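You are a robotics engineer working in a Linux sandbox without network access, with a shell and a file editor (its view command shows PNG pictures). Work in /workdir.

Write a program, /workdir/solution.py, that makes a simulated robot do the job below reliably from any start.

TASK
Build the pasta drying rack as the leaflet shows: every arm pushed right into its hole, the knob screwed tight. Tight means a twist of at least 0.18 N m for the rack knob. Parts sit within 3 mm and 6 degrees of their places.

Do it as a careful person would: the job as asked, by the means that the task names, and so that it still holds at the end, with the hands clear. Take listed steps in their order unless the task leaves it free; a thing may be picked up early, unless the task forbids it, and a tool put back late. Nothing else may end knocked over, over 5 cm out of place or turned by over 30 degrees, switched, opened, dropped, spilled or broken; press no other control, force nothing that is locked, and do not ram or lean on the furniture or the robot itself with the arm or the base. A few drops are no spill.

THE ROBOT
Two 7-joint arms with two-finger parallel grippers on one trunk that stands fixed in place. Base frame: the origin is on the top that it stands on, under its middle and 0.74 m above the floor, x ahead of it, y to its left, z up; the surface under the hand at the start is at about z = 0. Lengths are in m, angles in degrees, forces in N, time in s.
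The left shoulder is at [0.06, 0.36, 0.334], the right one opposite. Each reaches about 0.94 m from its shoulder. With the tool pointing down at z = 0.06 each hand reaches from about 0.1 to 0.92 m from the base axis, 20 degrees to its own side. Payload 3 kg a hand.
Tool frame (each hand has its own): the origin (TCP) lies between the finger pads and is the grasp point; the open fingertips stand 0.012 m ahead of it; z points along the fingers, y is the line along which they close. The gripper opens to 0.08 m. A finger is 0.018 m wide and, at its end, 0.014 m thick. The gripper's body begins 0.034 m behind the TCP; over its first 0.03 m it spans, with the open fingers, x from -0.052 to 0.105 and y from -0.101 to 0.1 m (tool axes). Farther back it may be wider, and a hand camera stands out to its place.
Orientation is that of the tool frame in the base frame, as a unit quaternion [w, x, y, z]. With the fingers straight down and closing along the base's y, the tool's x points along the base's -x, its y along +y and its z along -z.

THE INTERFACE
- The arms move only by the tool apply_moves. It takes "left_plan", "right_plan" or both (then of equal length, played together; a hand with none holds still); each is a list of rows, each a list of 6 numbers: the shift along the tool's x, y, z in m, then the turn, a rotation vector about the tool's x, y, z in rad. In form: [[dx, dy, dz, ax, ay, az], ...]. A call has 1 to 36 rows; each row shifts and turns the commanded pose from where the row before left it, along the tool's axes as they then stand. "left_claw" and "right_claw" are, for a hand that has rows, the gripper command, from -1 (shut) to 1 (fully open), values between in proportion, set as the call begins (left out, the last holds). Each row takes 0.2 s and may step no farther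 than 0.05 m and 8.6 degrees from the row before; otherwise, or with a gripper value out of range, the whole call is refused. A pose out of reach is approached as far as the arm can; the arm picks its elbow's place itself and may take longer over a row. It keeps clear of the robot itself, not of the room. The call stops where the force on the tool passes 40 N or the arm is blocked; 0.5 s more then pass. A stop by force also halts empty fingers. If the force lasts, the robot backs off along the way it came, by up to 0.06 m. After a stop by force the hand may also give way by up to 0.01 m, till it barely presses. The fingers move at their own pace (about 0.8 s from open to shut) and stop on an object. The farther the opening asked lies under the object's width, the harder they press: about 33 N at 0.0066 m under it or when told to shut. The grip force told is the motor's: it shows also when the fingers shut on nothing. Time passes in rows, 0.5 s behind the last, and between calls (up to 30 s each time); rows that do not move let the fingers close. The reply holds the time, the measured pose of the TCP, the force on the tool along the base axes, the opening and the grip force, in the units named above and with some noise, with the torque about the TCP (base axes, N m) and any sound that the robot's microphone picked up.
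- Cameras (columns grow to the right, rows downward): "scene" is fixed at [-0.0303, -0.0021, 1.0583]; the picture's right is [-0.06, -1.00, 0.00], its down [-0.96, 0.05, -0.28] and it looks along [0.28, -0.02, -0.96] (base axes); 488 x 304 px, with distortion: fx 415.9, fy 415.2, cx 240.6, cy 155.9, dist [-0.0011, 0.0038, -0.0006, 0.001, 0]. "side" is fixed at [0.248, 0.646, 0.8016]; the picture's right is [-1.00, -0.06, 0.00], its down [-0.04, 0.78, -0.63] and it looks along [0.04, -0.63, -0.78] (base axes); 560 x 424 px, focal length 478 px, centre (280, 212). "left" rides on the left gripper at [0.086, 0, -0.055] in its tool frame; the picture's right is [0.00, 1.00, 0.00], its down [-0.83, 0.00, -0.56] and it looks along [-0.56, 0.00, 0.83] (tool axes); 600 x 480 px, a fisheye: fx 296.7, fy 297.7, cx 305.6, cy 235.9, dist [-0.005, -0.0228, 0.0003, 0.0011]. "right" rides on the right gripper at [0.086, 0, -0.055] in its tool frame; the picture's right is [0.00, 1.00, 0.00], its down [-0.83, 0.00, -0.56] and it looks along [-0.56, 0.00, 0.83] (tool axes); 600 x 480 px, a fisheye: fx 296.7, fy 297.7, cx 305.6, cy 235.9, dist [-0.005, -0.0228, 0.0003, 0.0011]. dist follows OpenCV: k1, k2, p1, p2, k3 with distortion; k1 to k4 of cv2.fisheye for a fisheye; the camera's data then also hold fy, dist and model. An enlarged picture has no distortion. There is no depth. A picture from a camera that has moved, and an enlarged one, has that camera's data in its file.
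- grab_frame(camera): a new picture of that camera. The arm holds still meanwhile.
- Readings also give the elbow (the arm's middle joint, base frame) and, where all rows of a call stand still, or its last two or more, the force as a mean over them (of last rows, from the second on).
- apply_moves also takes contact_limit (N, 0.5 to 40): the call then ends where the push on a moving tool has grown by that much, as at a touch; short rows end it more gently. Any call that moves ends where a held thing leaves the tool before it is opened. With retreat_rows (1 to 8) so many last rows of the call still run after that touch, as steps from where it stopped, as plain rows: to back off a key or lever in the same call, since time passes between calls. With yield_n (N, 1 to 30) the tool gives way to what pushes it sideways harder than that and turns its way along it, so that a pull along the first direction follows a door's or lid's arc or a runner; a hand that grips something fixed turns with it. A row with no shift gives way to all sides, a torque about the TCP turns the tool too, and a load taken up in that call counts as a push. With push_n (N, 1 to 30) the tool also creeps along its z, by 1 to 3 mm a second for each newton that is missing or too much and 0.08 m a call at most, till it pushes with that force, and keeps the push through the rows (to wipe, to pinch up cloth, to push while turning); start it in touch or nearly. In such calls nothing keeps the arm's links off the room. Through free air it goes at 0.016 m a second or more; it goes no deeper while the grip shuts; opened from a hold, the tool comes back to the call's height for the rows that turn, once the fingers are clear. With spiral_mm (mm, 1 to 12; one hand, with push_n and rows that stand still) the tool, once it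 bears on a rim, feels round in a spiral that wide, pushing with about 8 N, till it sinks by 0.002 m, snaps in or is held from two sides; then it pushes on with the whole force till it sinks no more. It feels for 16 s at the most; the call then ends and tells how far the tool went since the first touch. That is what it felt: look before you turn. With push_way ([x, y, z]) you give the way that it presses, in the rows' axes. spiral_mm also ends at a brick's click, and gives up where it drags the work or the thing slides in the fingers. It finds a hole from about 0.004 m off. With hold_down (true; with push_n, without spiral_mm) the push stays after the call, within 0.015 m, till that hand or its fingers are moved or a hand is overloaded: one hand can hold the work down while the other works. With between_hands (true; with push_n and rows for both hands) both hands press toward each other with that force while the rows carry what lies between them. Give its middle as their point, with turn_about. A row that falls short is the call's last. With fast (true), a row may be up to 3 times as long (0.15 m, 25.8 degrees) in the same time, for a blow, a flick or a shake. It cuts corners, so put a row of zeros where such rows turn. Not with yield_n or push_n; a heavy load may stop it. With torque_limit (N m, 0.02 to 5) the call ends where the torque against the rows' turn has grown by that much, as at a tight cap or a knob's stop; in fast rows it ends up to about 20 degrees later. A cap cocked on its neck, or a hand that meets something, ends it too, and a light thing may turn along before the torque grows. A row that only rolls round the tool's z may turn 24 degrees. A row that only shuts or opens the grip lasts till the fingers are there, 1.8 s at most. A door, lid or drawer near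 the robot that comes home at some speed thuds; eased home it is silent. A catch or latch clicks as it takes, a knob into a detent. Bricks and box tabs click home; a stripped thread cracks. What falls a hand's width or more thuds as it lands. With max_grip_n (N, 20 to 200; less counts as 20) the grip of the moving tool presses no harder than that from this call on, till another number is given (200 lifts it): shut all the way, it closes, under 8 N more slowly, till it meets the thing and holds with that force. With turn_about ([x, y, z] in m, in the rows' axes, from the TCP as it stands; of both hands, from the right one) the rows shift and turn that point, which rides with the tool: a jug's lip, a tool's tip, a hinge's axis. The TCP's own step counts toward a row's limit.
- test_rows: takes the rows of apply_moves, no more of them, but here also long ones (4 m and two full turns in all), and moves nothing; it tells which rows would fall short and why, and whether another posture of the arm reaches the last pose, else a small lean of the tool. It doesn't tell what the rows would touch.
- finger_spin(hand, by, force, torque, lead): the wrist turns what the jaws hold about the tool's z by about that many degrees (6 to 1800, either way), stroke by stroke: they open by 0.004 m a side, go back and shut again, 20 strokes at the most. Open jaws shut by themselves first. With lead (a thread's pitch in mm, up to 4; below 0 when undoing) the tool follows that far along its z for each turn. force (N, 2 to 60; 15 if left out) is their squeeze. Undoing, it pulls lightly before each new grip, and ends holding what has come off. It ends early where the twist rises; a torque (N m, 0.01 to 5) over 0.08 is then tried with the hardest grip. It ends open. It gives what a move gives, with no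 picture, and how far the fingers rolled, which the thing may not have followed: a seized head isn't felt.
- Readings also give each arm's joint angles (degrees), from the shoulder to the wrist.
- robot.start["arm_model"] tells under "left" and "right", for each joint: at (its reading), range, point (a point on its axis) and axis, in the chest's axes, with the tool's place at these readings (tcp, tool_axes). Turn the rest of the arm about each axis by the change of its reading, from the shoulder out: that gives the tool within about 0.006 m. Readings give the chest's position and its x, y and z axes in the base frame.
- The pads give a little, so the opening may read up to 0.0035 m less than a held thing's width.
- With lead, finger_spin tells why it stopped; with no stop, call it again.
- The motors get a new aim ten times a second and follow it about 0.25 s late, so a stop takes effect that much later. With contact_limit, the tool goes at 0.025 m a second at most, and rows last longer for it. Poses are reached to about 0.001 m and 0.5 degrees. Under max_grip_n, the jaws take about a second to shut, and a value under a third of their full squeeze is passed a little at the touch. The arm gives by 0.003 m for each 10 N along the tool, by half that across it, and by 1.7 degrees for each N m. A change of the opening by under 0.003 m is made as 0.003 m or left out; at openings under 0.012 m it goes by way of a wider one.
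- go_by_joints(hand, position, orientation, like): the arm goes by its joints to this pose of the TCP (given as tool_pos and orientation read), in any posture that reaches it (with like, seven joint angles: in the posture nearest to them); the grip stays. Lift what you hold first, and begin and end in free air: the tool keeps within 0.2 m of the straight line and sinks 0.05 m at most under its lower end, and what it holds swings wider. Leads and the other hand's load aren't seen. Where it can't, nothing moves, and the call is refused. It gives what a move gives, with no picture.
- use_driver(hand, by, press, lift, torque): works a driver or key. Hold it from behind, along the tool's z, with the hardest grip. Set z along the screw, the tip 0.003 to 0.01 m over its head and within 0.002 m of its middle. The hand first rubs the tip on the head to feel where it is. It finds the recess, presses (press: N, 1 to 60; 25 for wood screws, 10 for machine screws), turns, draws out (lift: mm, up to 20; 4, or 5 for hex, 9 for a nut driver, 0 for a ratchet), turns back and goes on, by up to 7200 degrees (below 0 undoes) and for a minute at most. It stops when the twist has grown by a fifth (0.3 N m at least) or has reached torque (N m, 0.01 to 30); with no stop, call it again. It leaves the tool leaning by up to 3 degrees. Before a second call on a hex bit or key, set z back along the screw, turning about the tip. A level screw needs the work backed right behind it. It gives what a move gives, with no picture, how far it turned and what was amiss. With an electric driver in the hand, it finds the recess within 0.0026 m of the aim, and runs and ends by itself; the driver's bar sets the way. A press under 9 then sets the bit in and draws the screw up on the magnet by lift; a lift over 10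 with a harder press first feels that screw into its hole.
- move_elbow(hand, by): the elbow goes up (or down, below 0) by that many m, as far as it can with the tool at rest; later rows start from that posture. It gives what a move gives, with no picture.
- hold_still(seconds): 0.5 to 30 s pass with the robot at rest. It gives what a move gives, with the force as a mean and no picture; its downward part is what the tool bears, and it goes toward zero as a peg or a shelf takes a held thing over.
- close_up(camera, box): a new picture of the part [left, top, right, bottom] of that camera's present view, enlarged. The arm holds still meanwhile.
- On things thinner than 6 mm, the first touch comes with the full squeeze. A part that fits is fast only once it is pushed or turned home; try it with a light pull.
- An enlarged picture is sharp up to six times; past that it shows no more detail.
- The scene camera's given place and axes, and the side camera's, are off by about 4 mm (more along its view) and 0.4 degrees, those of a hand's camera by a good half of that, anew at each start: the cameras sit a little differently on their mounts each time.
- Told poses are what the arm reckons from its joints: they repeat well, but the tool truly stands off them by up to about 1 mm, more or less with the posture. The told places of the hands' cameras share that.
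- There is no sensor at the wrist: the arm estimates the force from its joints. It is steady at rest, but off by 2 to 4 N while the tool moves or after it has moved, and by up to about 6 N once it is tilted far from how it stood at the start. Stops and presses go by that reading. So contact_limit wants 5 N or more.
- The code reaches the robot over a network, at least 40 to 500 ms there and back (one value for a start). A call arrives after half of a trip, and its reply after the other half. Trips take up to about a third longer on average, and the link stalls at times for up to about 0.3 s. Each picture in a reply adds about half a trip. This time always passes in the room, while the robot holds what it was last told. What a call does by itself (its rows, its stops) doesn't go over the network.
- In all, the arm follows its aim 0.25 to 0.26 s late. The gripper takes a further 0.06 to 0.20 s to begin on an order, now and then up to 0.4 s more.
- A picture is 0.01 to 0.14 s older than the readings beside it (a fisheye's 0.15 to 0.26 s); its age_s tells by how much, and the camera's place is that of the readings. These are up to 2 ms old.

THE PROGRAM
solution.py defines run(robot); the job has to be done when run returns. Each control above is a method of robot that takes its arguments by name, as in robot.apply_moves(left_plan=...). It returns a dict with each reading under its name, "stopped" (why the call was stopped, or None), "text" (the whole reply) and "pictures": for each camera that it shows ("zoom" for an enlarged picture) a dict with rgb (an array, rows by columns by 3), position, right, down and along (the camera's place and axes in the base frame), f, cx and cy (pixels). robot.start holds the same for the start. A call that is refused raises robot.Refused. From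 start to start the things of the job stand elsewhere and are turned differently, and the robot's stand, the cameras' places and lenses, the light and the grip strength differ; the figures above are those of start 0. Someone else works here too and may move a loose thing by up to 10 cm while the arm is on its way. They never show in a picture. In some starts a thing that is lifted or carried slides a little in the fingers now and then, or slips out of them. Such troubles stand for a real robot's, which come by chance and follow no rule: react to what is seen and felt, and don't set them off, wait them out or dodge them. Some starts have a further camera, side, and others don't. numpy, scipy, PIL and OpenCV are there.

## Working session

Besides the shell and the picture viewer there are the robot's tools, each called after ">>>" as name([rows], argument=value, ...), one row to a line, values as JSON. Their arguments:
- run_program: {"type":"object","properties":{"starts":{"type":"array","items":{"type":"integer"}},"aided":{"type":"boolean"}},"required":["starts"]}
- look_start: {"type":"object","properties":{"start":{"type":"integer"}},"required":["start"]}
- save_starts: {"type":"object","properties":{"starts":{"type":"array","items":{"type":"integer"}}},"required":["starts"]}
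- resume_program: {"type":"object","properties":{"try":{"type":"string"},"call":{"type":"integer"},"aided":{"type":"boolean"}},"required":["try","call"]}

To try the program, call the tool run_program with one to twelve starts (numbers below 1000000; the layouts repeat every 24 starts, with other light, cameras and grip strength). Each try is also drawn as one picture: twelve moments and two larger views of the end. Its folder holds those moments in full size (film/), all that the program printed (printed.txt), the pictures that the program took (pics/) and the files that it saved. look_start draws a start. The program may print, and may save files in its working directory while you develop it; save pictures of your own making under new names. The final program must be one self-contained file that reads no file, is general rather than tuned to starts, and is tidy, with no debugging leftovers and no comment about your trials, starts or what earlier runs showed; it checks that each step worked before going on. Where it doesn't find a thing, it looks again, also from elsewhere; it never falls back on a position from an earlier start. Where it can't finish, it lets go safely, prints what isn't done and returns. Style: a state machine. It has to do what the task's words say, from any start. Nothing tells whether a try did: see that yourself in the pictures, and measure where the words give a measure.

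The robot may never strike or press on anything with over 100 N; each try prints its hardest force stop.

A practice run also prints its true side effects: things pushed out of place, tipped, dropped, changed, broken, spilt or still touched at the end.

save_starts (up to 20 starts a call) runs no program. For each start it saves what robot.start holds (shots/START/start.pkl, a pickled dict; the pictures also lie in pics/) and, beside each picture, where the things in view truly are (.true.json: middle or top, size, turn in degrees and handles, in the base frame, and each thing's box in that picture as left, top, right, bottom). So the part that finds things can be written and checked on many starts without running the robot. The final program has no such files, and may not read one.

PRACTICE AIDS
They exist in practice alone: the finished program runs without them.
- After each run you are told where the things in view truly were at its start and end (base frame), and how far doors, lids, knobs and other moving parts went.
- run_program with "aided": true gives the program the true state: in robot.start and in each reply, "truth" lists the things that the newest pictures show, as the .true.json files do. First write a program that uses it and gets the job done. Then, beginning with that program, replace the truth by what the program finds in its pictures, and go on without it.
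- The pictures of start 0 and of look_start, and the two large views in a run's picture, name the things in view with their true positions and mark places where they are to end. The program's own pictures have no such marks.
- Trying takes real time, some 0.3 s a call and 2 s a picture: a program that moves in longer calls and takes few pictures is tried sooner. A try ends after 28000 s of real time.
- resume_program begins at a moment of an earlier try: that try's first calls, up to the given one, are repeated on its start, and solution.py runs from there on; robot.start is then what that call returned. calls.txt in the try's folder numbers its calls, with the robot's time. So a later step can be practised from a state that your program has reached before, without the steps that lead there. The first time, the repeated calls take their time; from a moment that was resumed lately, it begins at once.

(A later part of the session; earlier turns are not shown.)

```bash
cd /workdir && cat src/30_space.py src/40_camera.py src/50_body.py dev/build.sh dev/mod.py dev/vis.py dev/truth.py dev/tile.py dev/lib0.py
```

```text
# ---------------------------------------------------------------- obstacles and paths


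class Obstacles:
    """Solids to keep clear of: rods (capsules), upright drums, boxes and the far sides of planes."""

    def __init__(self, rods=(), drums=(), boxes=(), planes=()):
        self.rods, self.drums, self.boxes, self.planes = list(rods), list(drums), list(boxes), list(planes)

    def __add__(self, other):
        return Obstacles(self.rods + other.rods, self.drums + other.drums,
                         self.boxes + other.boxes, self.planes + other.planes)

    def distance(self, points):
        """Distance from each point to the nearest solid."""
        shape, points = points.shape[:-1], points.reshape(-1, 3)
        best = np.full(len(points), 1.0)
        if self.rods:
            start, end, radius = (np.array(column) for column in zip(*self.rods))
            span = end - start
            length2 = (span ** 2).sum(1) + 1e-12
            ahead = points @ span.T - (start * span).sum(1)
            share = np.clip(ahead / length2, 0, 1)
            apart2 = (points ** 2).sum(1)[:, None] - 2 * points @ start.T + (start ** 2).sum(1)
            best = (np.sqrt(np.maximum(apart2 - 2 * share * ahead + share ** 2 * length2, 0)) - radius).min(1)
        for pose, radius, half in self.drums:
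            local = (points - pose.p) @ pose.R
            best = np.minimum(best, _outside(np.column_stack([np.hypot(*local.T[:2]) - radius, abs(local[:, 2]) - half])))
        for pose, half in self.boxes:
            best = np.minimum(best, _outside(abs((points - pose.p) @ pose.R) - half))
        for normal, level in self.planes:
            best = np.minimum(best, points @ normal - level)
        return best.reshape(shape)


def _outside(excess):
    return np.linalg.norm(np.maximum(excess, 0), axis=1) + np.minimum(excess.max(1), 0)


class Space:
    """Tells how freely one arm stands among the obstacles, and finds joint paths through them."""

    LINK_MARGIN = 0.012

    def __init__(self, arm, obstacles, extra):
        self.arm, self.obstacles, self.extra = arm, obstacles, extra
        count = len(arm.link)
        link = np.concatenate([arm.link, np.full(len(arm.hand) + len(extra), 7)])
        self.moving = link > 1
        self.margin = np.where(np.arange(len(link)) < count, self.LINK_MARGIN, 0.0)
        self.pairs = np.nonzero(((link[:, None] >= 5) & (link[None] <= 2))
                                | ((link[:, None] == 7) & (link[None] <= 4)))

    def clearance(self, q):
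        """Least gap of each posture to the obstacles and to the arm itself."""
        centres, radii = self.arm.spheres(q, self.extra)
        outer = self.obstacles.distance(centres[:, self.moving]) - (radii + self.margin)[self.moving]
        a, b = self.pairs
        inner = np.linalg.norm(centres[:, a] - centres[:, b], axis=2) - radii[a] - radii[b]
        return np.minimum(outer.min(1), inner.min(1))

    def passable(self, a, b, gap):
        """Whether the straight joint move keeps the gap, or near its ends as much as they have."""
        count = int(np.abs(b - a) @ [0.6, 0.6, 0.5, 0.5, 0.3, 0.3, 0.12] / 0.012) + 2
        path = np.linspace(a, b, count)
        clear = self.clearance(path)
        travelled = 0.002 * np.arange(count)
        needed = np.minimum(gap, np.minimum(clear[0] + travelled, clear[-1] + travelled[::-1]) - 0.003)
        return bool((clear >= needed).all())

    def route(self, start, goal, rng, gap=0.02, rounds=150):
        """Postures to pass on the way to the goal (the last of them), or None."""
        if self.passable(start, goal, gap):
            return [goal]
        trees = ([[start]], [[goal]])
        for branches in trees:
            end = branches[0][0]
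            here = self.arm.forward(end)
            for height in (0.06, 0.14, max(0.2, SAFE_HEIGHT - here.p[2])):
                raised, reached = self.arm.solve(here.shifted(height * UP), branches[-1][-1])
                if not reached[0] or not self.passable(branches[-1][-1], raised[0], gap):
                    break
                branches.append(branches[-1] + [raised[0]])
        if self.passable(trees[0][-1][-1], trees[1][-1][-1], gap):
            return self._shortened(trees[0][-1] + trees[1][-1][::-1], gap)
        for k in range(rounds):
            middle = (start + goal) / 2 if k % 3 else self.arm.easy
            samples = np.clip(middle + rng.normal(size=(12, 7)) * 0.25 * (1 + k / 30), self.arm.low + 0.1, self.arm.high - 0.1)
            clear = self.clearance(samples)
            if clear.max() < gap + 0.01:
                continue
            sample, joined = samples[np.argmax(clear)], []
            for branches in trees:
                near = sorted(branches, key=lambda path: np.linalg.norm(path[-1] - sample))[:2]
                path = next((path + [sample] for path in near if self.passable(path[-1], sample, gap)), None)
                if path:
                    branches.append(path)
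                    joined.append(path)
            if len(joined) == 2:
                return self._shortened(joined[0] + joined[1][-2::-1], gap)
        return None

    def _shortened(self, path, gap):
        out, at = [], 0
        while at < len(path) - 1:
            at = next((k for k in range(len(path) - 1, at + 1, -1) if self.passable(path[at], path[k], gap)), at + 1)
            out.append(path[at])
        return out
# ---------------------------------------------------------------- pictures


class Picture:
    """A picture with its camera: frame (x right, y down, z along the view) and lens."""

    def __init__(self, data, correction=None):
        self.rgb = data["rgb"]
        self.told = Pose(data["position"], axes(np.array(data["along"]), np.array(data["right"])))
        self.frame = self.told * correction if correction else self.told
        self.focal = np.array([data["f"], data.get("fy", data["f"])])
        self.centre = np.array([data["cx"], data["cy"]]) - 0.5
        self.fisheye = data["dist"] if data.get("model") == "fisheye" else None
        self.size = np.array(self.rgb.shape[1::-1])

    def project(self, points, frame=None):
        frame = frame or self.frame
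        local = (points - frame.p) @ frame.R
        if self.fisheye is None:
            return self.centre + self.focal * local[..., :2] / np.maximum(local[..., 2:], 1e-4)
        radius = np.linalg.norm(local[..., :2], axis=-1, keepdims=True) + 1e-12
        angle = np.arctan2(radius, local[..., 2:])
        bent = angle * np.polyval([*self.fisheye[::-1], 1], np.minimum(angle, 1.2) ** 2)
        return self.centre + self.focal * local[..., :2] * bent / radius
# ---------------------------------------------------------------- the robot


class Setback(Exception):
    """A step did not work; the state machine looks again and retries."""


class Body:
    """The robot's controls in terms of poses."""

    def __init__(self, robot):
        self.robot, self.reading = robot, robot.start
        chest = Pose(robot.start["chest position"], np.array(robot.start["chest axes"]).T)
        self.arms = {hand: ArmModel(robot.start["arm_model"][hand], chest) for hand in HANDS}
        self.lens = {name: Picture(data) for name, data in robot.start["pictures"].items()}
        self.mount = {hand: self.pose(hand).inverse() * self.lens[hand].told for hand in HANDS}
        self.correction = {hand: Pose() for hand in HANDS}

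    def pose(self, hand):
        w, x, y, z = self.reading[hand + "_orientation"]
        return Pose(self.reading[hand + "_tool_pos"], Rotation.from_quat([x, y, z, w]).as_matrix())

    def joints(self, hand):
        return np.radians(self.reading[hand + "_joint angles"])

    def opening(self, hand):
        return self.reading[hand + "_width"]

    def force(self, hand):
        return np.array(self.reading[hand + "_force"])

    def rest(self, seconds=0.5):
        self.reading = self.robot.hold_still(seconds=seconds)

    def swing(self, hand, q):
        """Goes by the joints to this posture."""
        pose = self.arms[hand].forward(q)
        x, y, z, w = Rotation.from_matrix(pose.R).as_quat()
        self.reading = self.robot.go_by_joints(hand=hand, position=pose.p.tolist(), like=np.degrees(q).tolist(),
                                               orientation=[float(v) for v in (w, x, y, z)])
#!/bin/bash
# build.sh [extra file]: joins src/ into solution.py
cd /workdir
python3 - "$@" <<'P'
import glob,sys
files=sorted(glob.glob('src/[0-8]*.py'))+(sys.argv[1:] or sorted(glob.glob('src/9*.py')))
parts=[open(f).read().strip('\n') for f in files]
out=parts[0]+'\n\n'+parts[1]+'\n\n\n'+'\n\n\n'.join(parts[2:])+'\n'
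open('solution.py','w').write(out)
P
import glob,sys,types
def load(pattern='/workdir/src/[0-8]*.py'):
    m=types.ModuleType('sol'); sys.modules['sol']=m
    for f in sorted(glob.glob(pattern)): exec(compile(open(f).read(),f,'exec'),m.__dict__)
    return m
import json,cv2,numpy as np,sys,pickle
sys.path.insert(0,'/workdir/dev')
def loadpic(f):
    d=json.load(open(f[:-4]+'.json'))
    d={k:(np.array(v) if isinstance(v,list) else v) for k,v in d.items()}
    d['rgb']=cv2.imread(f)[...,::-1].copy(); return d
def project(pic,P):
    P=np.asarray(P,float)-pic['position']
    x,y,z=P@pic['right'],P@pic['down'],P@pic['along']
    if pic.get('model')=='fisheye':
        r=np.hypot(x,y)+1e-12; t=np.arctan2(r,z); k=pic['dist']; t2=t*t
        td=t*(1+t2*(k[0]+t2*(k[1]+t2*(k[2]+t2*k[3]))))
        td=np.where(t>1.4,10,td)
        u,v=td*x/r,td*y/r
    else:
        z=np.maximum(z,1e-6); u,v=x/z,y/z
        if 'dist' in pic:
            k1,k2,p1,p2,k3=pic['dist']; r2=u*u+v*v; g=1+r2*(k1+r2*(k2+r2*k3))
            u,v=u*g+2*p1*u*v+p2*(r2+2*u*u),v*g+p1*(r2+2*v*v)+2*p2*u*v
    return np.stack([pic['cx']+pic['f']*u,pic['cy']+pic.get('fy',pic['f'])*v],-1)
def ray(pic,uv):
    uv=np.asarray(uv,float)
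    u=(uv[...,0]-pic['cx'])/pic['f']; v=(uv[...,1]-pic['cy'])/pic.get('fy',pic['f'])
    if pic.get('model')=='fisheye':
        td=np.hypot(u,v)+1e-12; t=td.copy(); k=pic['dist']
        for _ in range(10):
            t2=t*t; t=td/(1+t2*(k[0]+t2*(k[1]+t2*(k[2]+t2*k[3]))))
        x,y,z=np.sin(t)*u/td,np.sin(t)*v/td,np.cos(t)
    else: x,y,z=u,v,np.ones_like(u)
    d=x[...,None]*pic['right']+y[...,None]*pic['down']+z[...,None]*pic['along']
    return d/np.linalg.norm(d,axis=-1,keepdims=True)
def onz(pic,uv,z):
    d=ray(pic,uv); return pic['position']+d*((z-pic['position'][2])/d[...,2])[...,None]
def top(pic,z=0,xr=(-0.2,0.9),yr=(-1,0.8),res=0.002,grid=True):
    xs=np.arange(xr[1],xr[0],-res); ys=np.arange(yr[1],yr[0],-res)
    X,Y=np.meshgrid(xs,ys,indexing='ij')
    uv=project(pic,np.stack([X,Y,X*0+z],-1)).astype(np.float32)
    im=cv2.remap(pic['rgb'],uv[...,0],uv[...,1],cv2.INTER_LINEAR)
    if grid:
        for x in np.arange(np.ceil(xr[0]*10)/10,xr[1],0.1):
            r=int(round((xr[1]-x)/res)); im[r:r+1,::4]=(0,255,255); cv2.putText(im,f'{x:.1f}',(2,r),0,0.4,(255,255,0))
        for y in np.arange(np.ceil(yr[0]*10)/10,yr[1],0.1):
            c=int(round((yr[1]-y)/res)); im[::4,c:c+1]=(0,255,255); cv2.putText(im,f'{y:.1f}',(c,12),0,0.4,(255,255,0))
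    return im
def start(s): return pickle.load(open(f'/workdir/shots/{s}/start.pkl','rb'))
def save(f,im): cv2.imwrite(f,im[...,::-1])
import json,glob,sys
def load(s):
    out={}
    for f in glob.glob(f'/workdir/shots/{s}/pics/*.true.json'):
        for t in json.load(open(f))['things']:
            out[(t['name'],tuple(t['centre']))]=t
    return sorted(out.values(),key=lambda t:(t['name'],t['centre'][1]))
if __name__=='__main__':
  for s in range(24):
    print('---',s)
    T=load(s)
    for t in T:
        if t['name']!='rack arm': print('  ',t['name'],t['centre'],t['size'],t['yaw'],t['tilt'],t['foot_top_z'],{k:v for k,v in t.items() if k not in('name','centre','size','yaw','tilt','foot_top_z','box')})
    print('   arms',[(t['centre'][0],t['centre'][1],t['yaw']) for t in T if t['name']=='rack arm'])
import cv2,numpy as np,sys,glob
# usage: tile.py out cols size files...   (prefix r: rotates 180)
out=sys.argv[1]; cols=int(sys.argv[2]); S=int(sys.argv[3]); ims=[]
import json,os
for f in sys.argv[4:]:
    im=cv2.imread(f)
    j=f[:-4]+'.json'
    if os.path.exists(j):
        d=json.load(open(j))
        if d['down'][2]>0: im=im[::-1,::-1].copy()
    k=S/max(im.shape[:2]); im=cv2.resize(im,None,fx=k,fy=k,interpolation=cv2.INTER_AREA if k<1 else cv2.INTER_CUBIC)
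    cv2.putText(im,os.path.basename(f)[:-4],(4,16),0,0.5,(0,255,255),1)
    ims.append(im)
hh=max(i.shape[0] for i in ims); ww=max(i.shape[1] for i in ims)
ims=[cv2.copyMakeBorder(i,0,hh-i.shape[0],0,ww-i.shape[1],0) for i in ims]
while len(ims)%cols: ims.append(np.zeros_like(ims[0]))
cv2.imwrite(out,np.vstack([np.hstack(ims[i:i+cols]) for i in range(0,len(ims),cols)]))
import numpy as np, cv2, pickle
from scipy.spatial.transform import Rotation as Rot
def quat2R(q): return Rot.from_quat([q[1],q[2],q[3],q[0]]).as_matrix()
def R2quat(R):
    q=Rot.from_matrix(R).as_quat(); return [float(q[3]),float(q[0]),float(q[1]),float(q[2])]
DOWN=np.diag([-1.,1,-1])
def Rz(d): return Rot.from_euler('z',d,degrees=True).as_matrix()
def Ry(d): return Rot.from_euler('y',d,degrees=True).as_matrix()
def Rx(d): return Rot.from_euler('x',d,degrees=True).as_matrix()
class H:
    def __init__(s,robot):
        s.r=robot; s.last=robot.start
    def pose(s,h): return np.array(s.last[h+'_tool_pos']),quat2R(s.last[h+'_orientation'])
    def rows(s,h,p,R,step=0.04,astep=8):
        p0,R0=s.pose(h)
        rv=Rot.from_matrix(R0.T@R).as_rotvec()
        n=int(max(1,np.ceil(np.linalg.norm(p-p0)/step),np.ceil(np.degrees(np.linalg.norm(rv))/astep)))
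        out=[];Rc=R0
        for i in range(n):
            out.append([*(Rc.T@((p-p0)/n)),*(rv/n)])
            Rc=Rc@Rot.from_rotvec(rv/n).as_matrix()
        return [[float(x) for x in r] for r in out]
    def go(s,h,p,R,claw=None,step=0.04,**kw):
        rows=s.rows(h,np.array(p,float),R,step)
        while rows:
            a={h+'_plan':rows[:36]}; rows=rows[36:]
            if claw is not None: a[h+'_claw']=claw
            s.last=s.r.apply_moves(**a,**kw)
            if s.last['stopped']: print('STOP',s.last['stopped']); break
        return s.last
def project(pic,P):
    P=np.atleast_2d(P)-pic['position']
    x,y,z=P@pic['right'],P@pic['down'],P@pic['along']
    if pic.get('model')=='fisheye':
        r=np.hypot(x,y)+1e-12; t=np.arctan2(r,z); k=pic['dist']; t2=t*t
        td=t*(1+t2*(k[0]+t2*(k[1]+t2*(k[2]+t2*k[3]))))
        u,v=td*x/r,td*y/r
    else: u,v=x/z,y/z
    return np.stack([pic['cx']+pic['f']*u,pic['cy']+pic.get('fy',pic['f'])*v],-1)
CAM=np.array([0.086,0,-0.055]); 
def campic(h,hand):
    p,R=h.pose(hand); d=dict(f=296.7,fy=297.7,cx=305.6,cy=235.9,dist=[-0.005,-0.0228,0.0003,0.0011],model='fisheye',rgb=np.zeros((480,600,3)))
    d['position']=p+R@CAM; d['right']=R@np.array([0,1.,0]); d['down']=R@np.array([-0.827,0,-0.562]); d['along']=R@np.array([-0.562,0,0.827])
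    return d
def zoom(h,cam,P,half):
    pic=campic(h,cam) if cam in('left','right') else h.r.start['pictures'][cam]
    P=np.array(P,float); c=project(pic,P)[0]; s=half/np.linalg.norm(P-pic['position'])*pic['f']
    Hh,W=pic['rgb'].shape[:2]
    box=[max(0,c[0]-s),max(0,c[1]-s),min(W,c[0]+s),min(Hh,c[1]+s)]
    r=h.r.close_up(camera=cam,box=[int(round(b)) for b in box]); print('zoom',cam,P,np.round(box),r['text'])
    return r['pictures']['zoom']
np.set_printoptions(precision=4,suppress=True,linewidth=200)
class X(H):
    def pj(s,a,n=''):
        L=s.last; extra=[l for l in L['text'].split('\n') if not any(l.startswith(k) for k in('time','left','right','chest'))]
        print(n,a,L['time'],L[a+'_tool_pos'],np.degrees(Rot.from_matrix(quat2R(L[a+'_orientation'])@DOWN.T).as_rotvec()).round(1),'F',L[a+'_force'],'M',L[a+'_moment'],'w',L[a+'_width'],L[a+'_gripper_force'],extra)
    def row(s,a,d,w=(0,0,0),n=1):
        p,R=s.pose(a); return [[*map(float,R.T@np.array(d)/n),*map(float,R.T@np.radians(w)/n)]]*n
    def rel(s,a,d,w=(0,0,0),n=1,**kw):
        s.last=s.r.apply_moves(**{a+'_plan':s.row(a,d,w,n)},**kw); s.pj(a,f'rel {d} {w}')
    def still(s,a,t=0.5): s.last=s.r.hold_still(seconds=t); s.pj(a,'still')
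    def jump(s,a,p,R,like=None):
        kw={'like':like} if like else {}
        s.last=s.r.go_by_joints(hand=a,position=[float(x) for x in p],orientation=R2quat(R),**kw); s.pj(a,'jump')
    def fine(s,a,p,R,**kw):
        s.go(a,p,R,**kw); s.last=s.r.hold_still(seconds=0.5); s.pj(a,'fine')
    def truth(s,key):
        r=s.r.grab_frame(camera='scene'); print([(t['name'],t['centre'],t['yaw'],t['tilt']) for t in r['truth'] if key(t)])
def both(h,dl,dr,n=1,**kw):
    h.last=h.r.apply_moves(left_plan=[[x/n for x in dl]+[0,0,0]]*n,right_plan=[[x/n for x in dr]+[0,0,0]]*n,**kw)
    L=h.last; print(L['time'],'L',L['left_tool_pos'],L['left_force'],'R',L['right_tool_pos'],L['right_force'],'gap',round(np.linalg.norm(np.array(L['left_tool_pos'])-L['right_tool_pos']),4),[l for l in L['text'].split('\n') if not any(l.startswith(k) for k in('time','left','right','chest'))])
```

```bash
cd /workdir && ls runs runs/* | head -80; python3 dev/truth.py | head -120; ls start0/pics
```

```text
runs:
003_start5
004_start5
005_start5
006_start5
007_start19
008_start19
009_start19
010_start19
011_start19
012_start19
013_start19

runs/003_start5:
pics

runs/004_start5:
calls.txt
film
film.png
pics
printed.txt
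solution.py

runs/005_start5:
calls.txt
film
film.png
pics
printed.txt
solution.py

runs/006_start5:
calls.txt
film
film.png
pics
printed.txt
solution.py

runs/007_start19:
calls.txt
film
film.png
pics
printed.txt
solution.py

runs/008_start19:
calls.txt
film
film.png
pics
printed.txt
solution.py

runs/009_start19:
calls.txt
film
film.png
pics
printed.txt
solution.py

runs/010_start19:
calls.txt
film
film.png
pics
printed.txt
solution.py

runs/011_start19:
calls.txt
film
film.png
pics
printed.txt
solution.py

--- 0
   green rack hub [0.029, 0.1, 0.013] [0.058, 0.058, 0.026] -106.0 0 [0.0, 0.026] {}
   pasta rack stand [0.226, -0.043, 0.141] [0.17, 0.17, 0.281] 176.0 0 [0.0, 0.281] {}
   rack spacer [0.215, -0.2, 0.019] [0.03, 0.03, 0.022] -124.0 0 [0.008, 0.03] {}
   rack spacer [0.303, -0.169, 0.011] [0.03, 0.03, 0.022] 6.0 0 [0.0, 0.022] {}
   red rack hub [0.198, 0.24, 0.021] [0.058, 0.058, 0.026] -30.0 0 [0.008, 0.034] {}
   white rack hub [0.198, 0.33, 0.021] [0.058, 0.058, 0.026] -60.0 0 [0.008, 0.034] {}
   arms [(0.336, -0.392, 1.0), (0.335, -0.352, 1.0), (0.335, -0.312, 1.0), (0.334, -0.272, 1.0), (0.334, -0.232, 1.0), (0.34, 0.18, 0.0), (0.34, 0.22, 0.0), (0.34, 0.26, 0.0), (0.34, 0.3, 0.0), (0.34, 0.34, 0.0)]
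--- 1
   green rack hub [0.162, 0.157, 0.013] [0.058, 0.058, 0.026] -41.0 0 [0.0, 0.026] {}
   pasta rack stand [0.29, 0.015, 0.141] [0.17, 0.17, 0.281] -90.0 0 [0.0, 0.281] {}
   rack spacer [0.314, -0.129, 0.016] [0.03, 0.03, 0.022] -91.0 21 [0.0, 0.031] {}
   rack spacer [0.396, -0.11, 0.011] [0.03, 0.03, 0.022] -122.0 0 [0.0, 0.022] {}
   red rack hub [0.213, 0.354, 0.021] [0.058, 0.058, 0.026] 72.0 0 [0.008, 0.034] {}
   white rack hub [0.067, 0.207, 0.013] [0.058, 0.058, 0.026] -83.0 0 [0.0, 0.026] {}
   arms [(0.39, -0.335, 0.0), (0.39, -0.295, 0.0), (0.39, -0.255, 0.0), (0.39, -0.215, 0.0), (0.39, -0.175, 0.0), (0.39, 0.23, 0.0), (0.39, 0.27, 0.0), (0.39, 0.31, 0.0), (0.39, 0.35, 0.0), (0.39, 0.39, 0.0)]
--- 2
   green rack hub [0.199, 0.028, 0.02] [0.058, 0.058, 0.026] 75.0 15 [-0.002, 0.041] {}
   pasta rack stand [0.342, -0.159, 0.141] [0.17, 0.17, 0.281] -168.0 0 [0.0, 0.281] {}
   rack spacer [0.266, -0.457, 0.019] [0.03, 0.03, 0.022] 149.0 0 [0.008, 0.03] {}
   rack spacer [0.236, -0.383, 0.019] [0.03, 0.03, 0.022] 145.0 0 [0.008, 0.03] {}
   red rack hub [0.054, 0.179, 0.013] [0.058, 0.058, 0.026] 120.0 0 [0.0, 0.026] {}
   white rack hub [0.241, 0.242, 0.021] [0.058, 0.058, 0.026] 91.0 0 [0.008, 0.034] {}
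   arms [(0.386, -0.481, 5.0), (0.382, -0.441, 5.0), (0.379, -0.401, 5.0), (0.375, -0.361, 5.0), (0.371, -0.321, 5.0), (0.39, 0.08, 0.0), (0.39, 0.12, 0.0), (0.39, 0.16, 0.0), (0.39, 0.2, 0.0), (0.39, 0.24, 0.0)]
--- 3
   green rack hub [0.251, 0.297, 0.021] [0.058, 0.058, 0.026] 8.0 0 [0.008, 0.034] {}
   pasta rack stand [0.349, 0.072, 0.141] [0.17, 0.17, 0.281] 91.0 0 [0.0, 0.281] {}
   rack spacer [0.243, -0.163, 0.019] [0.03, 0.03, 0.022] 146.0 0 [0.008, 0.03] {}
   rack spacer [0.429, -0.076, 0.015] [0.03, 0.03, 0.022] 62.0 18 [-0.002, 0.032] {}
   red rack hub [0.055, 0.214, 0.013] [0.058, 0.058, 0.026] 158.0 0 [0.0, 0.026] {}
   white rack hub [0.192, 0.404, 0.019] [0.058, 0.058, 0.026] -143.0 12 [-0.002, 0.04] {}
   arms [(0.39, -0.285, 0.0), (0.39, -0.245, 0.0), (0.39, -0.205, 0.0), (0.39, -0.165, 0.0), (0.39, -0.125, 0.0), (0.39, 0.28, 0.0), (0.39, 0.32, 0.0), (0.39, 0.36, 0.0), (0.39, 0.4, 0.0), (0.39, 0.44, 0.0)]
--- 4
   green rack hub [0.225, 0.026, 0.021] [0.058, 0.058, 0.026] 160.0 0 [0.008, 0.034] {}
   pasta rack stand [0.294, -0.133, 0.141] [0.17, 0.17, 0.281] -167.0 0 [0.0, 0.281] {}
   rack spacer [0.348, -0.283, 0.017] [0.03, 0.03, 0.022] -74.0 31 [-0.002, 0.035] {}
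   rack spacer [0.284, -0.269, 0.011] [0.03, 0.03, 0.022] -2.0 0 [0.0, 0.022] {}
   red rack hub [0.106, 0.108, 0.013] [0.058, 0.058, 0.026] -64.0 0 [0.0, 0.026] {}
   white rack hub [0.084, 0.212, 0.013] [0.058, 0.058, 0.026] 151.0 0 [0.0, 0.026] {}
   arms [(0.39, -0.485, 0.0), (0.39, -0.445, 0.0), (0.39, -0.405, 0.0), (0.39, -0.365, 0.0), (0.39, -0.325, 0.0), (0.39, 0.08, 0.0), (0.39, 0.12, 0.0), (0.39, 0.16, 0.0), (0.39, 0.2, 0.0), (0.39, 0.24, 0.0)]
--- 5
   green rack hub [0.057, 0.129, 0.013] [0.058, 0.058, 0.026] -69.0 0 [0.0, 0.026] {}
   pasta rack stand [0.334, -0.051, 0.141] [0.17, 0.17, 0.281] -120.0 0 [0.0, 0.281] {}
   rack spacer [0.262, -0.35, 0.019] [0.03, 0.03, 0.022] 154.0 0 [0.008, 0.03] {}
   rack spacer [0.216, -0.231, 0.019] [0.03, 0.03, 0.022] 72.0 0 [0.008, 0.03] {}
   red rack hub [0.245, 0.203, 0.021] [0.058, 0.058, 0.026] 88.0 0 [0.008, 0.034] {}
   white rack hub [0.248, 0.33, 0.021] [0.058, 0.058, 0.026] -60.0 0 [0.008, 0.034] {}
   arms [(0.378, -0.383, 3.0), (0.375, -0.343, 3.0), (0.373, -0.303, 3.0), (0.37, -0.263, 3.0), (0.368, -0.223, 3.0), (0.39, 0.18, 0.0), (0.39, 0.22, 0.0), (0.39, 0.26, 0.0), (0.39, 0.3, 0.0), (0.39, 0.34, 0.0)]
--- 6
   green rack hub [0.197, 0.039, 0.02] [0.058, 0.058, 0.026] -170.0 15 [-0.001, 0.041] {}
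   pasta rack stand [0.348, -0.131, 0.141] [0.17, 0.17, 0.281] -156.0 0 [0.0, 0.281] {}
   rack spacer [0.215, -0.308, 0.016] [0.03, 0.03, 0.022] -174.0 23 [0.0, 0.032] {}
   rack spacer [0.317, -0.302, 0.017] [0.03, 0.03, 0.022] -162.0 30 [-0.002, 0.035] {}
   red rack hub [0.252, 0.246, 0.021] [0.058, 0.058, 0.026] -18.0 0 [0.008, 0.034] {}
   white rack hub [0.151, 0.221, 0.013] [0.058, 0.058, 0.026] -77.0 0 [0.0, 0.026] {}
   arms [(0.394, -0.499, 5.0), (0.391, -0.459, 5.0), (0.387, -0.419, 5.0), (0.384, -0.38, 5.0), (0.381, -0.34, 5.0), (0.389, 0.078, -1.0), (0.389, 0.118, -1.0), (0.39, 0.158, -1.0), (0.39, 0.198, -1.0), (0.391, 0.238, -1.0)]
--- 7
   green rack hub [0.252, 0.058, 0.021] [0.058, 0.058, 0.026] -93.0 0 [0.008, 0.034] {}
   pasta rack stand [0.243, -0.109, 0.141] [0.17, 0.17, 0.281] 178.0 0 [0.0, 0.281] {}
   rack spacer [0.404, -0.289, 0.017] [0.03, 0.03, 0.022] -80.0 32 [-0.002, 0.035] {}
   rack spacer [0.288, -0.262, 0.011] [0.03, 0.03, 0.022] 152.0 0 [0.0, 0.022] {}
   red rack hub [0.113, 0.053, 0.013] [0.058, 0.058, 0.026] 112.0 0 [0.0, 0.026] {}
   white rack hub [0.24, 0.19, 0.021] [0.058, 0.058, 0.026] 115.0 0 [0.008, 0.034] {}
   arms [(0.365, -0.49, -1.0), (0.366, -0.45, -1.0), (0.367, -0.41, -1.0), (0.368, -0.37, -1.0), (0.369, -0.33, -1.0), (0.396, 0.08, -3.0), (0.398, 0.12, -3.0), (0.4, 0.16, -3.0), (0.402, 0.2, -3.0), (0.404, 0.24, -3.0)]
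--- 8
   green rack hub [0.149, 0.058, 0.02] [0.058, 0.058, 0.026] 0.0 15 [0.0, 0.04] {}
   pasta rack stand [0.267, -0.135, 0.141] [0.17, 0.17, 0.281] -113.0 0 [0.0, 0.281] {}
   rack spacer [0.189, -0.434, 0.019] [0.03, 0.03, 0.022] -121.0 0 [0.008, 0.03] {}
   rack spacer [0.253, -0.291, 0.017] [0.03, 0.03, 0.022] 8.0 30 [-0.001, 0.035] {}
   red rack hub [0.198, 0.14, 0.021] [0.058, 0.058, 0.026] -30.0 0 [0.008, 0.034] {}
   white rack hub [0.198, 0.23, 0.021] [0.058, 0.058, 0.026] -60.0 0 [0.008, 0.034] {}
   arms [(0.337, -0.49, 2.0), (0.336, -0.45, 2.0), (0.334, -0.41, 2.0), (0.333, -0.37, 2.0), (0.332, -0.33, 2.0), (0.34, 0.08, 0.0), (0.34, 0.12, 0.0), (0.34, 0.16, 0.0), (0.34, 0.2, 0.0), (0.34, 0.24, 0.0)]
--- 9
   green rack hub [0.243, 0.258, 0.021] [0.058, 0.058, 0.026] 10.0 0 [0.008, 0.034] {}
   pasta rack stand [0.338, -0.044, 0.141] [0.17, 0.17, 0.281] -92.0 0 [0.0, 0.281] {}
   rack spacer [0.226, -0.314, 0.019] [0.03, 0.03, 0.022] -70.0 0 [0.008, 0.03] {}
   rack spacer [0.29, -0.167, 0.011] [0.03, 0.03, 0.022] 12.0 0 [0.0, 0.022] {}
   red rack hub [0.244, 0.356, 0.021] [0.058, 0.058, 0.026] 105.0 0 [0.008, 0.034] {}
   white rack hub [0.131, 0.183, 0.013] [0.058, 0.058, 0.026] -67.0 0 [0.0, 0.026] {}
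   arms [(0.39, -0.389, 0.0), (0.39, -0.349, 0.0), (0.39, -0.309, 0.0), (0.39, -0.269, 0.0), (0.389, -0.229, 0.0), (0.39, 0.18, 0.0), (0.39, 0.22, 0.0), (0.39, 0.26, 0.0), (0.39, 0.3, 0.0), (0.39, 0.34, 0.0)]
--- 10
   green rack hub [0.253, 0.191, 0.021] [0.058, 0.058, 0.026] 71.0 0 [0.008, 0.034] {}
   pasta rack stand [0.254, -0.003, 0.141] [0.17, 0.17, 0.281] -93.0 0 [0.0, 0.281] {}
   rack spacer [0.251, -0.33, 0.019] [0.03, 0.03, 0.022] -90.0 0 [0.008, 0.03] {}
   rack spacer [0.233, -0.165, 0.011] [0.03, 0.03, 0.022] 43.0 0 [0.0, 0.022] {}
   red rack hub [0.226, 0.304, 0.021] [0.058, 0.058, 0.026] 56.0 0 [0.008, 0.034] {}
   white rack hub [0.101, 0.151, 0.013] [0.058, 0.058, 0.026] -93.0 0 [0.0, 0.026] {}
   arms [(0.392, -0.389, 0.0), (0.391, -0.349, 0.0), (0.391, -0.309, 0.0), (0.391, -0.269, 0.0), (0.391, -0.229, 0.0), (0.401, 0.184, 0.0), (0.401, 0.224, 0.0), (0.4, 0.264, 0.0), (0.4, 0.304, 0.0), (0.4, 0.344, 0.0)]
--- 11
   green rack hub [0.113, 0.114, 0.013] [0.058, 0.058, 0.026] 22.0 0 [0.0, 0.026] {}
   pasta rack stand [0.243, -0.102, 0.141] [0.17, 0.17, 0.281] 152.0 0 [0.0, 0.281] {}
   rack spacer [0.216, -0.299, 0.019] [0.03, 0.03, 0.022] 123.0 0 [0.008, 0.03] {}
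   rack spacer [0.414, -0.214, 0.011] [0.03, 0.03, 0.022] -124.0 0 [0.0, 0.022] {}
   red rack hub [0.221, 0.19, 0.021] [0.058, 0.058, 0.026] -82.0 0 [0.008, 0.034] {}
   white rack hub [0.248, 0.28, 0.021] [0.058, 0.058, 0.026] -60.0 0 [0.008, 0.034] {}
   arms [(0.39, -0.435, 0.0), (0.39, -0.395, 0.0), (0.39, -0.355, 0.0), (0.39, -0.315, 0.0), (0.39, -0.275, 0.0), (0.39, 0.13, 0.0), (0.39, 0.17, 0.0), (0.39, 0.21, 0.0), (0.39, 0.25, 0.0), (0.39, 0.29, 0.0)]
--- 12
   green rack hub [0.143, 0.197, 0.013] [0.058, 0.058, 0.026] -53.0 0 [0.0, 0.026] {}
   pasta rack stand [0.293, -0.048, 0.141] [0.17, 0.17, 0.281] -93.0 0 [0.0, 0.281] {}
   rack spacer [0.24, -0.341, 0.019] [0.03, 0.03, 0.022] -170.0 0 [0.008, 0.03] {}
   rack spacer [0.253, -0.172, 0.011] [0.03, 0.03, 0.022] 105.0 0 [0.0, 0.022] {}
   red rack hub [0.045, 0.126, 0.013] [0.058, 0.058, 0.026] 30.0 0 [0.0, 0.026] {}
   white rack hub [0.248, 0.33, 0.021] [0.058, 0.058, 0.026] -60.0 0 [0.008, 0.034] {}
   arms [(0.398, -0.398, -3.0), (0.401, -0.358, -3.0), (0.403, -0.318, -3.0), (0.405, -0.278, -3.0), (0.407, -0.238, -3.0), (0.39, 0.18, 0.0), (0.39, 0.22, 0.0), (0.39, 0.26, 0.0), (0.39, 0.3, 0.0), (0.39, 0.34, 0.0)]
--- 13
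   green rack hub [0.248, 0.05, 0.021] [0.058, 0.058, 0.026] -90.0 0 [0.008, 0.034] {}
   pasta rack stand [0.22, -0.141, 0.141] [0.17, 0.17, 0.281] -69.0 0 [0.0, 0.281] {}
   rack spacer [0.223, -0.354, 0.019] [0.03, 0.03, 0.022] 57.0 0 [0.008, 0.03] {}
   rack spacer [0.225, -0.288, 0.017] [0.03, 0.03, 0.022] -102.0 29 [-0.001, 0.035] {}
   red rack hub [0.196, 0.134, 0.019] [0.058, 0.058, 0.026] -64.0 13 [-0.002, 0.041] {}
   white rack hub [0.248, 0.23, 0.021] [0.058, 0.058, 0.026] -60.0 0 [0.008, 0.034] {}
   arms [(0.388, -0.491, 0.0), (0.388, -0.451, 0.0), (0.388, -0.411, 0.0), (0.389, -0.371, 0.0), (0.389, -0.331, 0.0), (0.39, 0.08, 0.0), (0.39, 0.12, 0.0), (0.39, 0.16, 0.0), (0.39, 0.2, 0.0), (0.39, 0.24, 0.0)]
--- 14
   green rack hub [0.124, -0.077, 0.013] [0.058, 0.058, 0.026] -40.0 0 [0.0, 0.026] {}
   pasta rack stand [0.246, -0.269, 0.141] [0.17, 0.17, 0.281] -80.0 0 [0.0, 0.281] {}
   rack spacer [0.227, -0.516, 0.019] [0.03, 0.03, 0.022] 26.0 0 [0.008, 0.03] {}
   rack spacer [0.276, -0.515, 0.019] [0.03, 0.03, 0.022] 179.0 0 [0.008, 0.03] {}
   red rack hub [0.113, 0.105, 0.013] [0.058, 0.058, 0.026] -137.0 0 [0.0, 0.026] {}
   white rack hub [0.248, 0.13, 0.021] [0.058, 0.058, 0.026] -60.0 0 [0.008, 0.034] {}
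   arms [(0.393, -0.587, -2.0), (0.394, -0.547, -2.0), (0.396, -0.507, -2.0), (0.397, -0.467, -2.0), (0.399, -0.427, -2.0), (0.39, -0.02, 0.0), (0.39, 0.02, 0.0), (0.39, 0.06, 0.0), (0.39, 0.1, 0.0), (0.39, 0.14, 0.0)]
000_left.json
000_left.png
000_right.json
000_right.png
000_scene.json
000_scene.png
000_side.json
000_side.pngException ignored on flushing sys.stdout:
BrokenPipeError: [Errno 32] Broken pipe
```

View /workdir/start0/pics/000_scene.png

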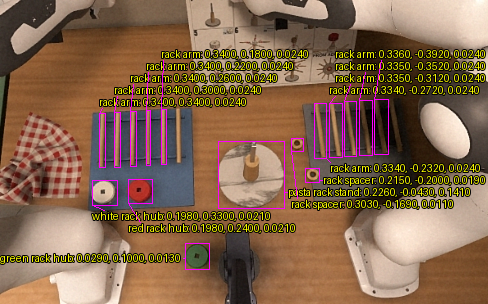

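View /workdir/start0/pics/000_side.png

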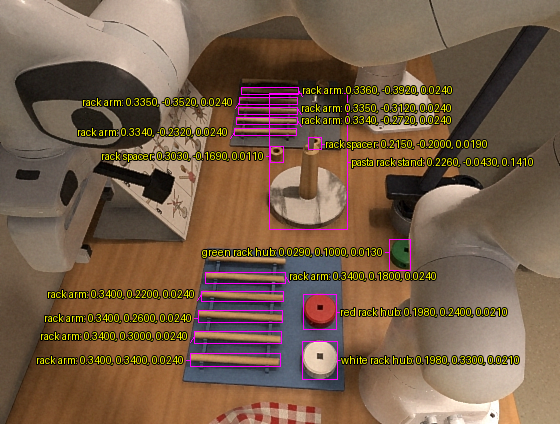

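```bash
cd /workdir && for r in runs/*; do echo $r $(ls $r/pics | grep -c png) $(ls $r/pics | grep png | tr '\n' ' ' | cut -c1-600); done
```

```text
runs/003_start5 4 000_left.png 000_right.png 000_scene.png 000_side.png
runs/004_start5 15 000_left.png 000_right.png 000_scene.png 000_side.png 003_right.png 004_zoom.png 005_zoom.png 006_zoom.png 007_zoom.png 010_scene.png 011_zoom.png 012_zoom.png 013_zoom.png 014_zoom.png 015_zoom.png
runs/005_start5 20 000_left.png 000_right.png 000_scene.png 000_side.png 003_zoom.png 004_zoom.png 007_left.png 008_zoom.png 009_zoom.png 011_left.png 012_zoom.png 013_zoom.png 017_left.png 018_zoom.png 019_zoom.png 020_zoom.png 021_zoom.png 025_right.png 026_zoom.png 027_zoom.png
runs/006_start5 14 000_left.png 000_right.png 000_scene.png 000_side.png 004_left.png 006_left.png 008_left.png 011_left.png 013_zoom.png 015_zoom.png 016_zoom.png 020_zoom.png 022_left.png 025_left.png
runs/007_start19 6 000_left.png 000_right.png 000_scene.png 000_side.png 032_scene.png 044_scene.png
runs/008_start19 10 000_left.png 000_right.png 000_scene.png 000_side.png 007_zoom.png 011_zoom.png 018_zoom.png 019_right.png 024_zoom.png 025_scene.png
runs/009_start19 3 026_scene.png 034_scene.png 036_scene.png
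runs/010_start19 13 038_scene.png 039_zoom.png 041_scene.png 043_scene.png 049_zoom.png 056_right.png 061_right.png 062_zoom.png 067_zoom.png 074_left.png 079_left.png 080_zoom.png 081_scene.png
runs/011_start19 12 084_scene.png 086_zoom.png 087_zoom.png 093_scene.png 098_scene.png 103_scene.png 108_scene.png 109_zoom.png 110_zoom.png 120_scene.png 121_zoom.png 122_zoom.png
runs/012_start19 8 127_zoom.png 138_scene.png 140_scene.png 142_scene.png 144_scene.png 146_scene.png 151_scene.png 157_scene.png
runs/013_start19 8 000_left.png 000_right.png 000_scene.png 000_side.png 018_zoom.png 019_zoom.png 020_zoom.png 021_right.png
```

```bash
cd /workdir && python3 dev/tile.py dev/v.png 6 330 $(for s in $(seq 0 23); do ls shots/$s/pics/*scene.png; done)
```

```text
(no output)
```

View /workdir/dev/v.png

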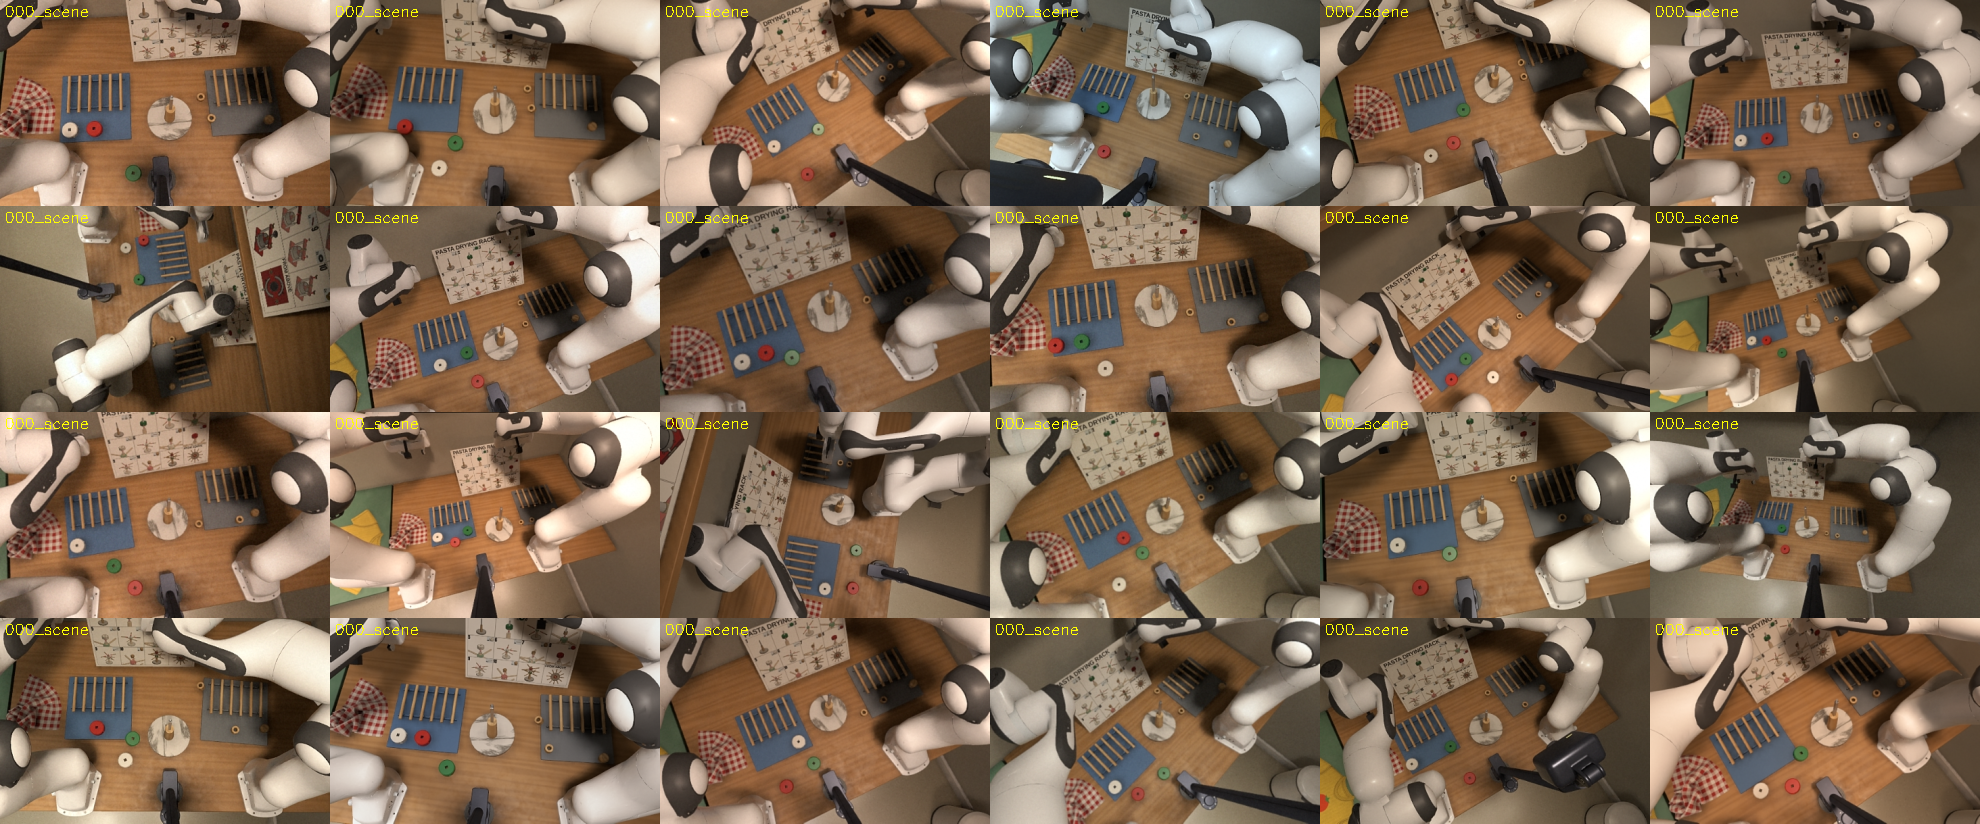

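```bash
cd /workdir && python3 dev/tile.py dev/v.png 5 400 runs/005_start5/pics/0{03,04,08,09,12,13,18,19,20,21,26,27}_zoom.png runs/005_start5/pics/0{07,11,17}_left.png runs/005_start5/pics/025_right.png runs/004_start5/pics/00{4,5,6,7}_zoom.png; python3 dev/tile.py dev/v2.png 5 400 runs/008_start19/pics/0{07,11,18,24}_zoom.png runs/008_start19/pics/019_right.png runs/010_start19/pics/0{39,49,62,67,80}_zoom.png runs/010_start19/pics/0{56,61}_right.png runs/010_start19/pics/07{4,9}_left.png runs/011_start19/pics/*zoom.png
```

```text
(no output)
```

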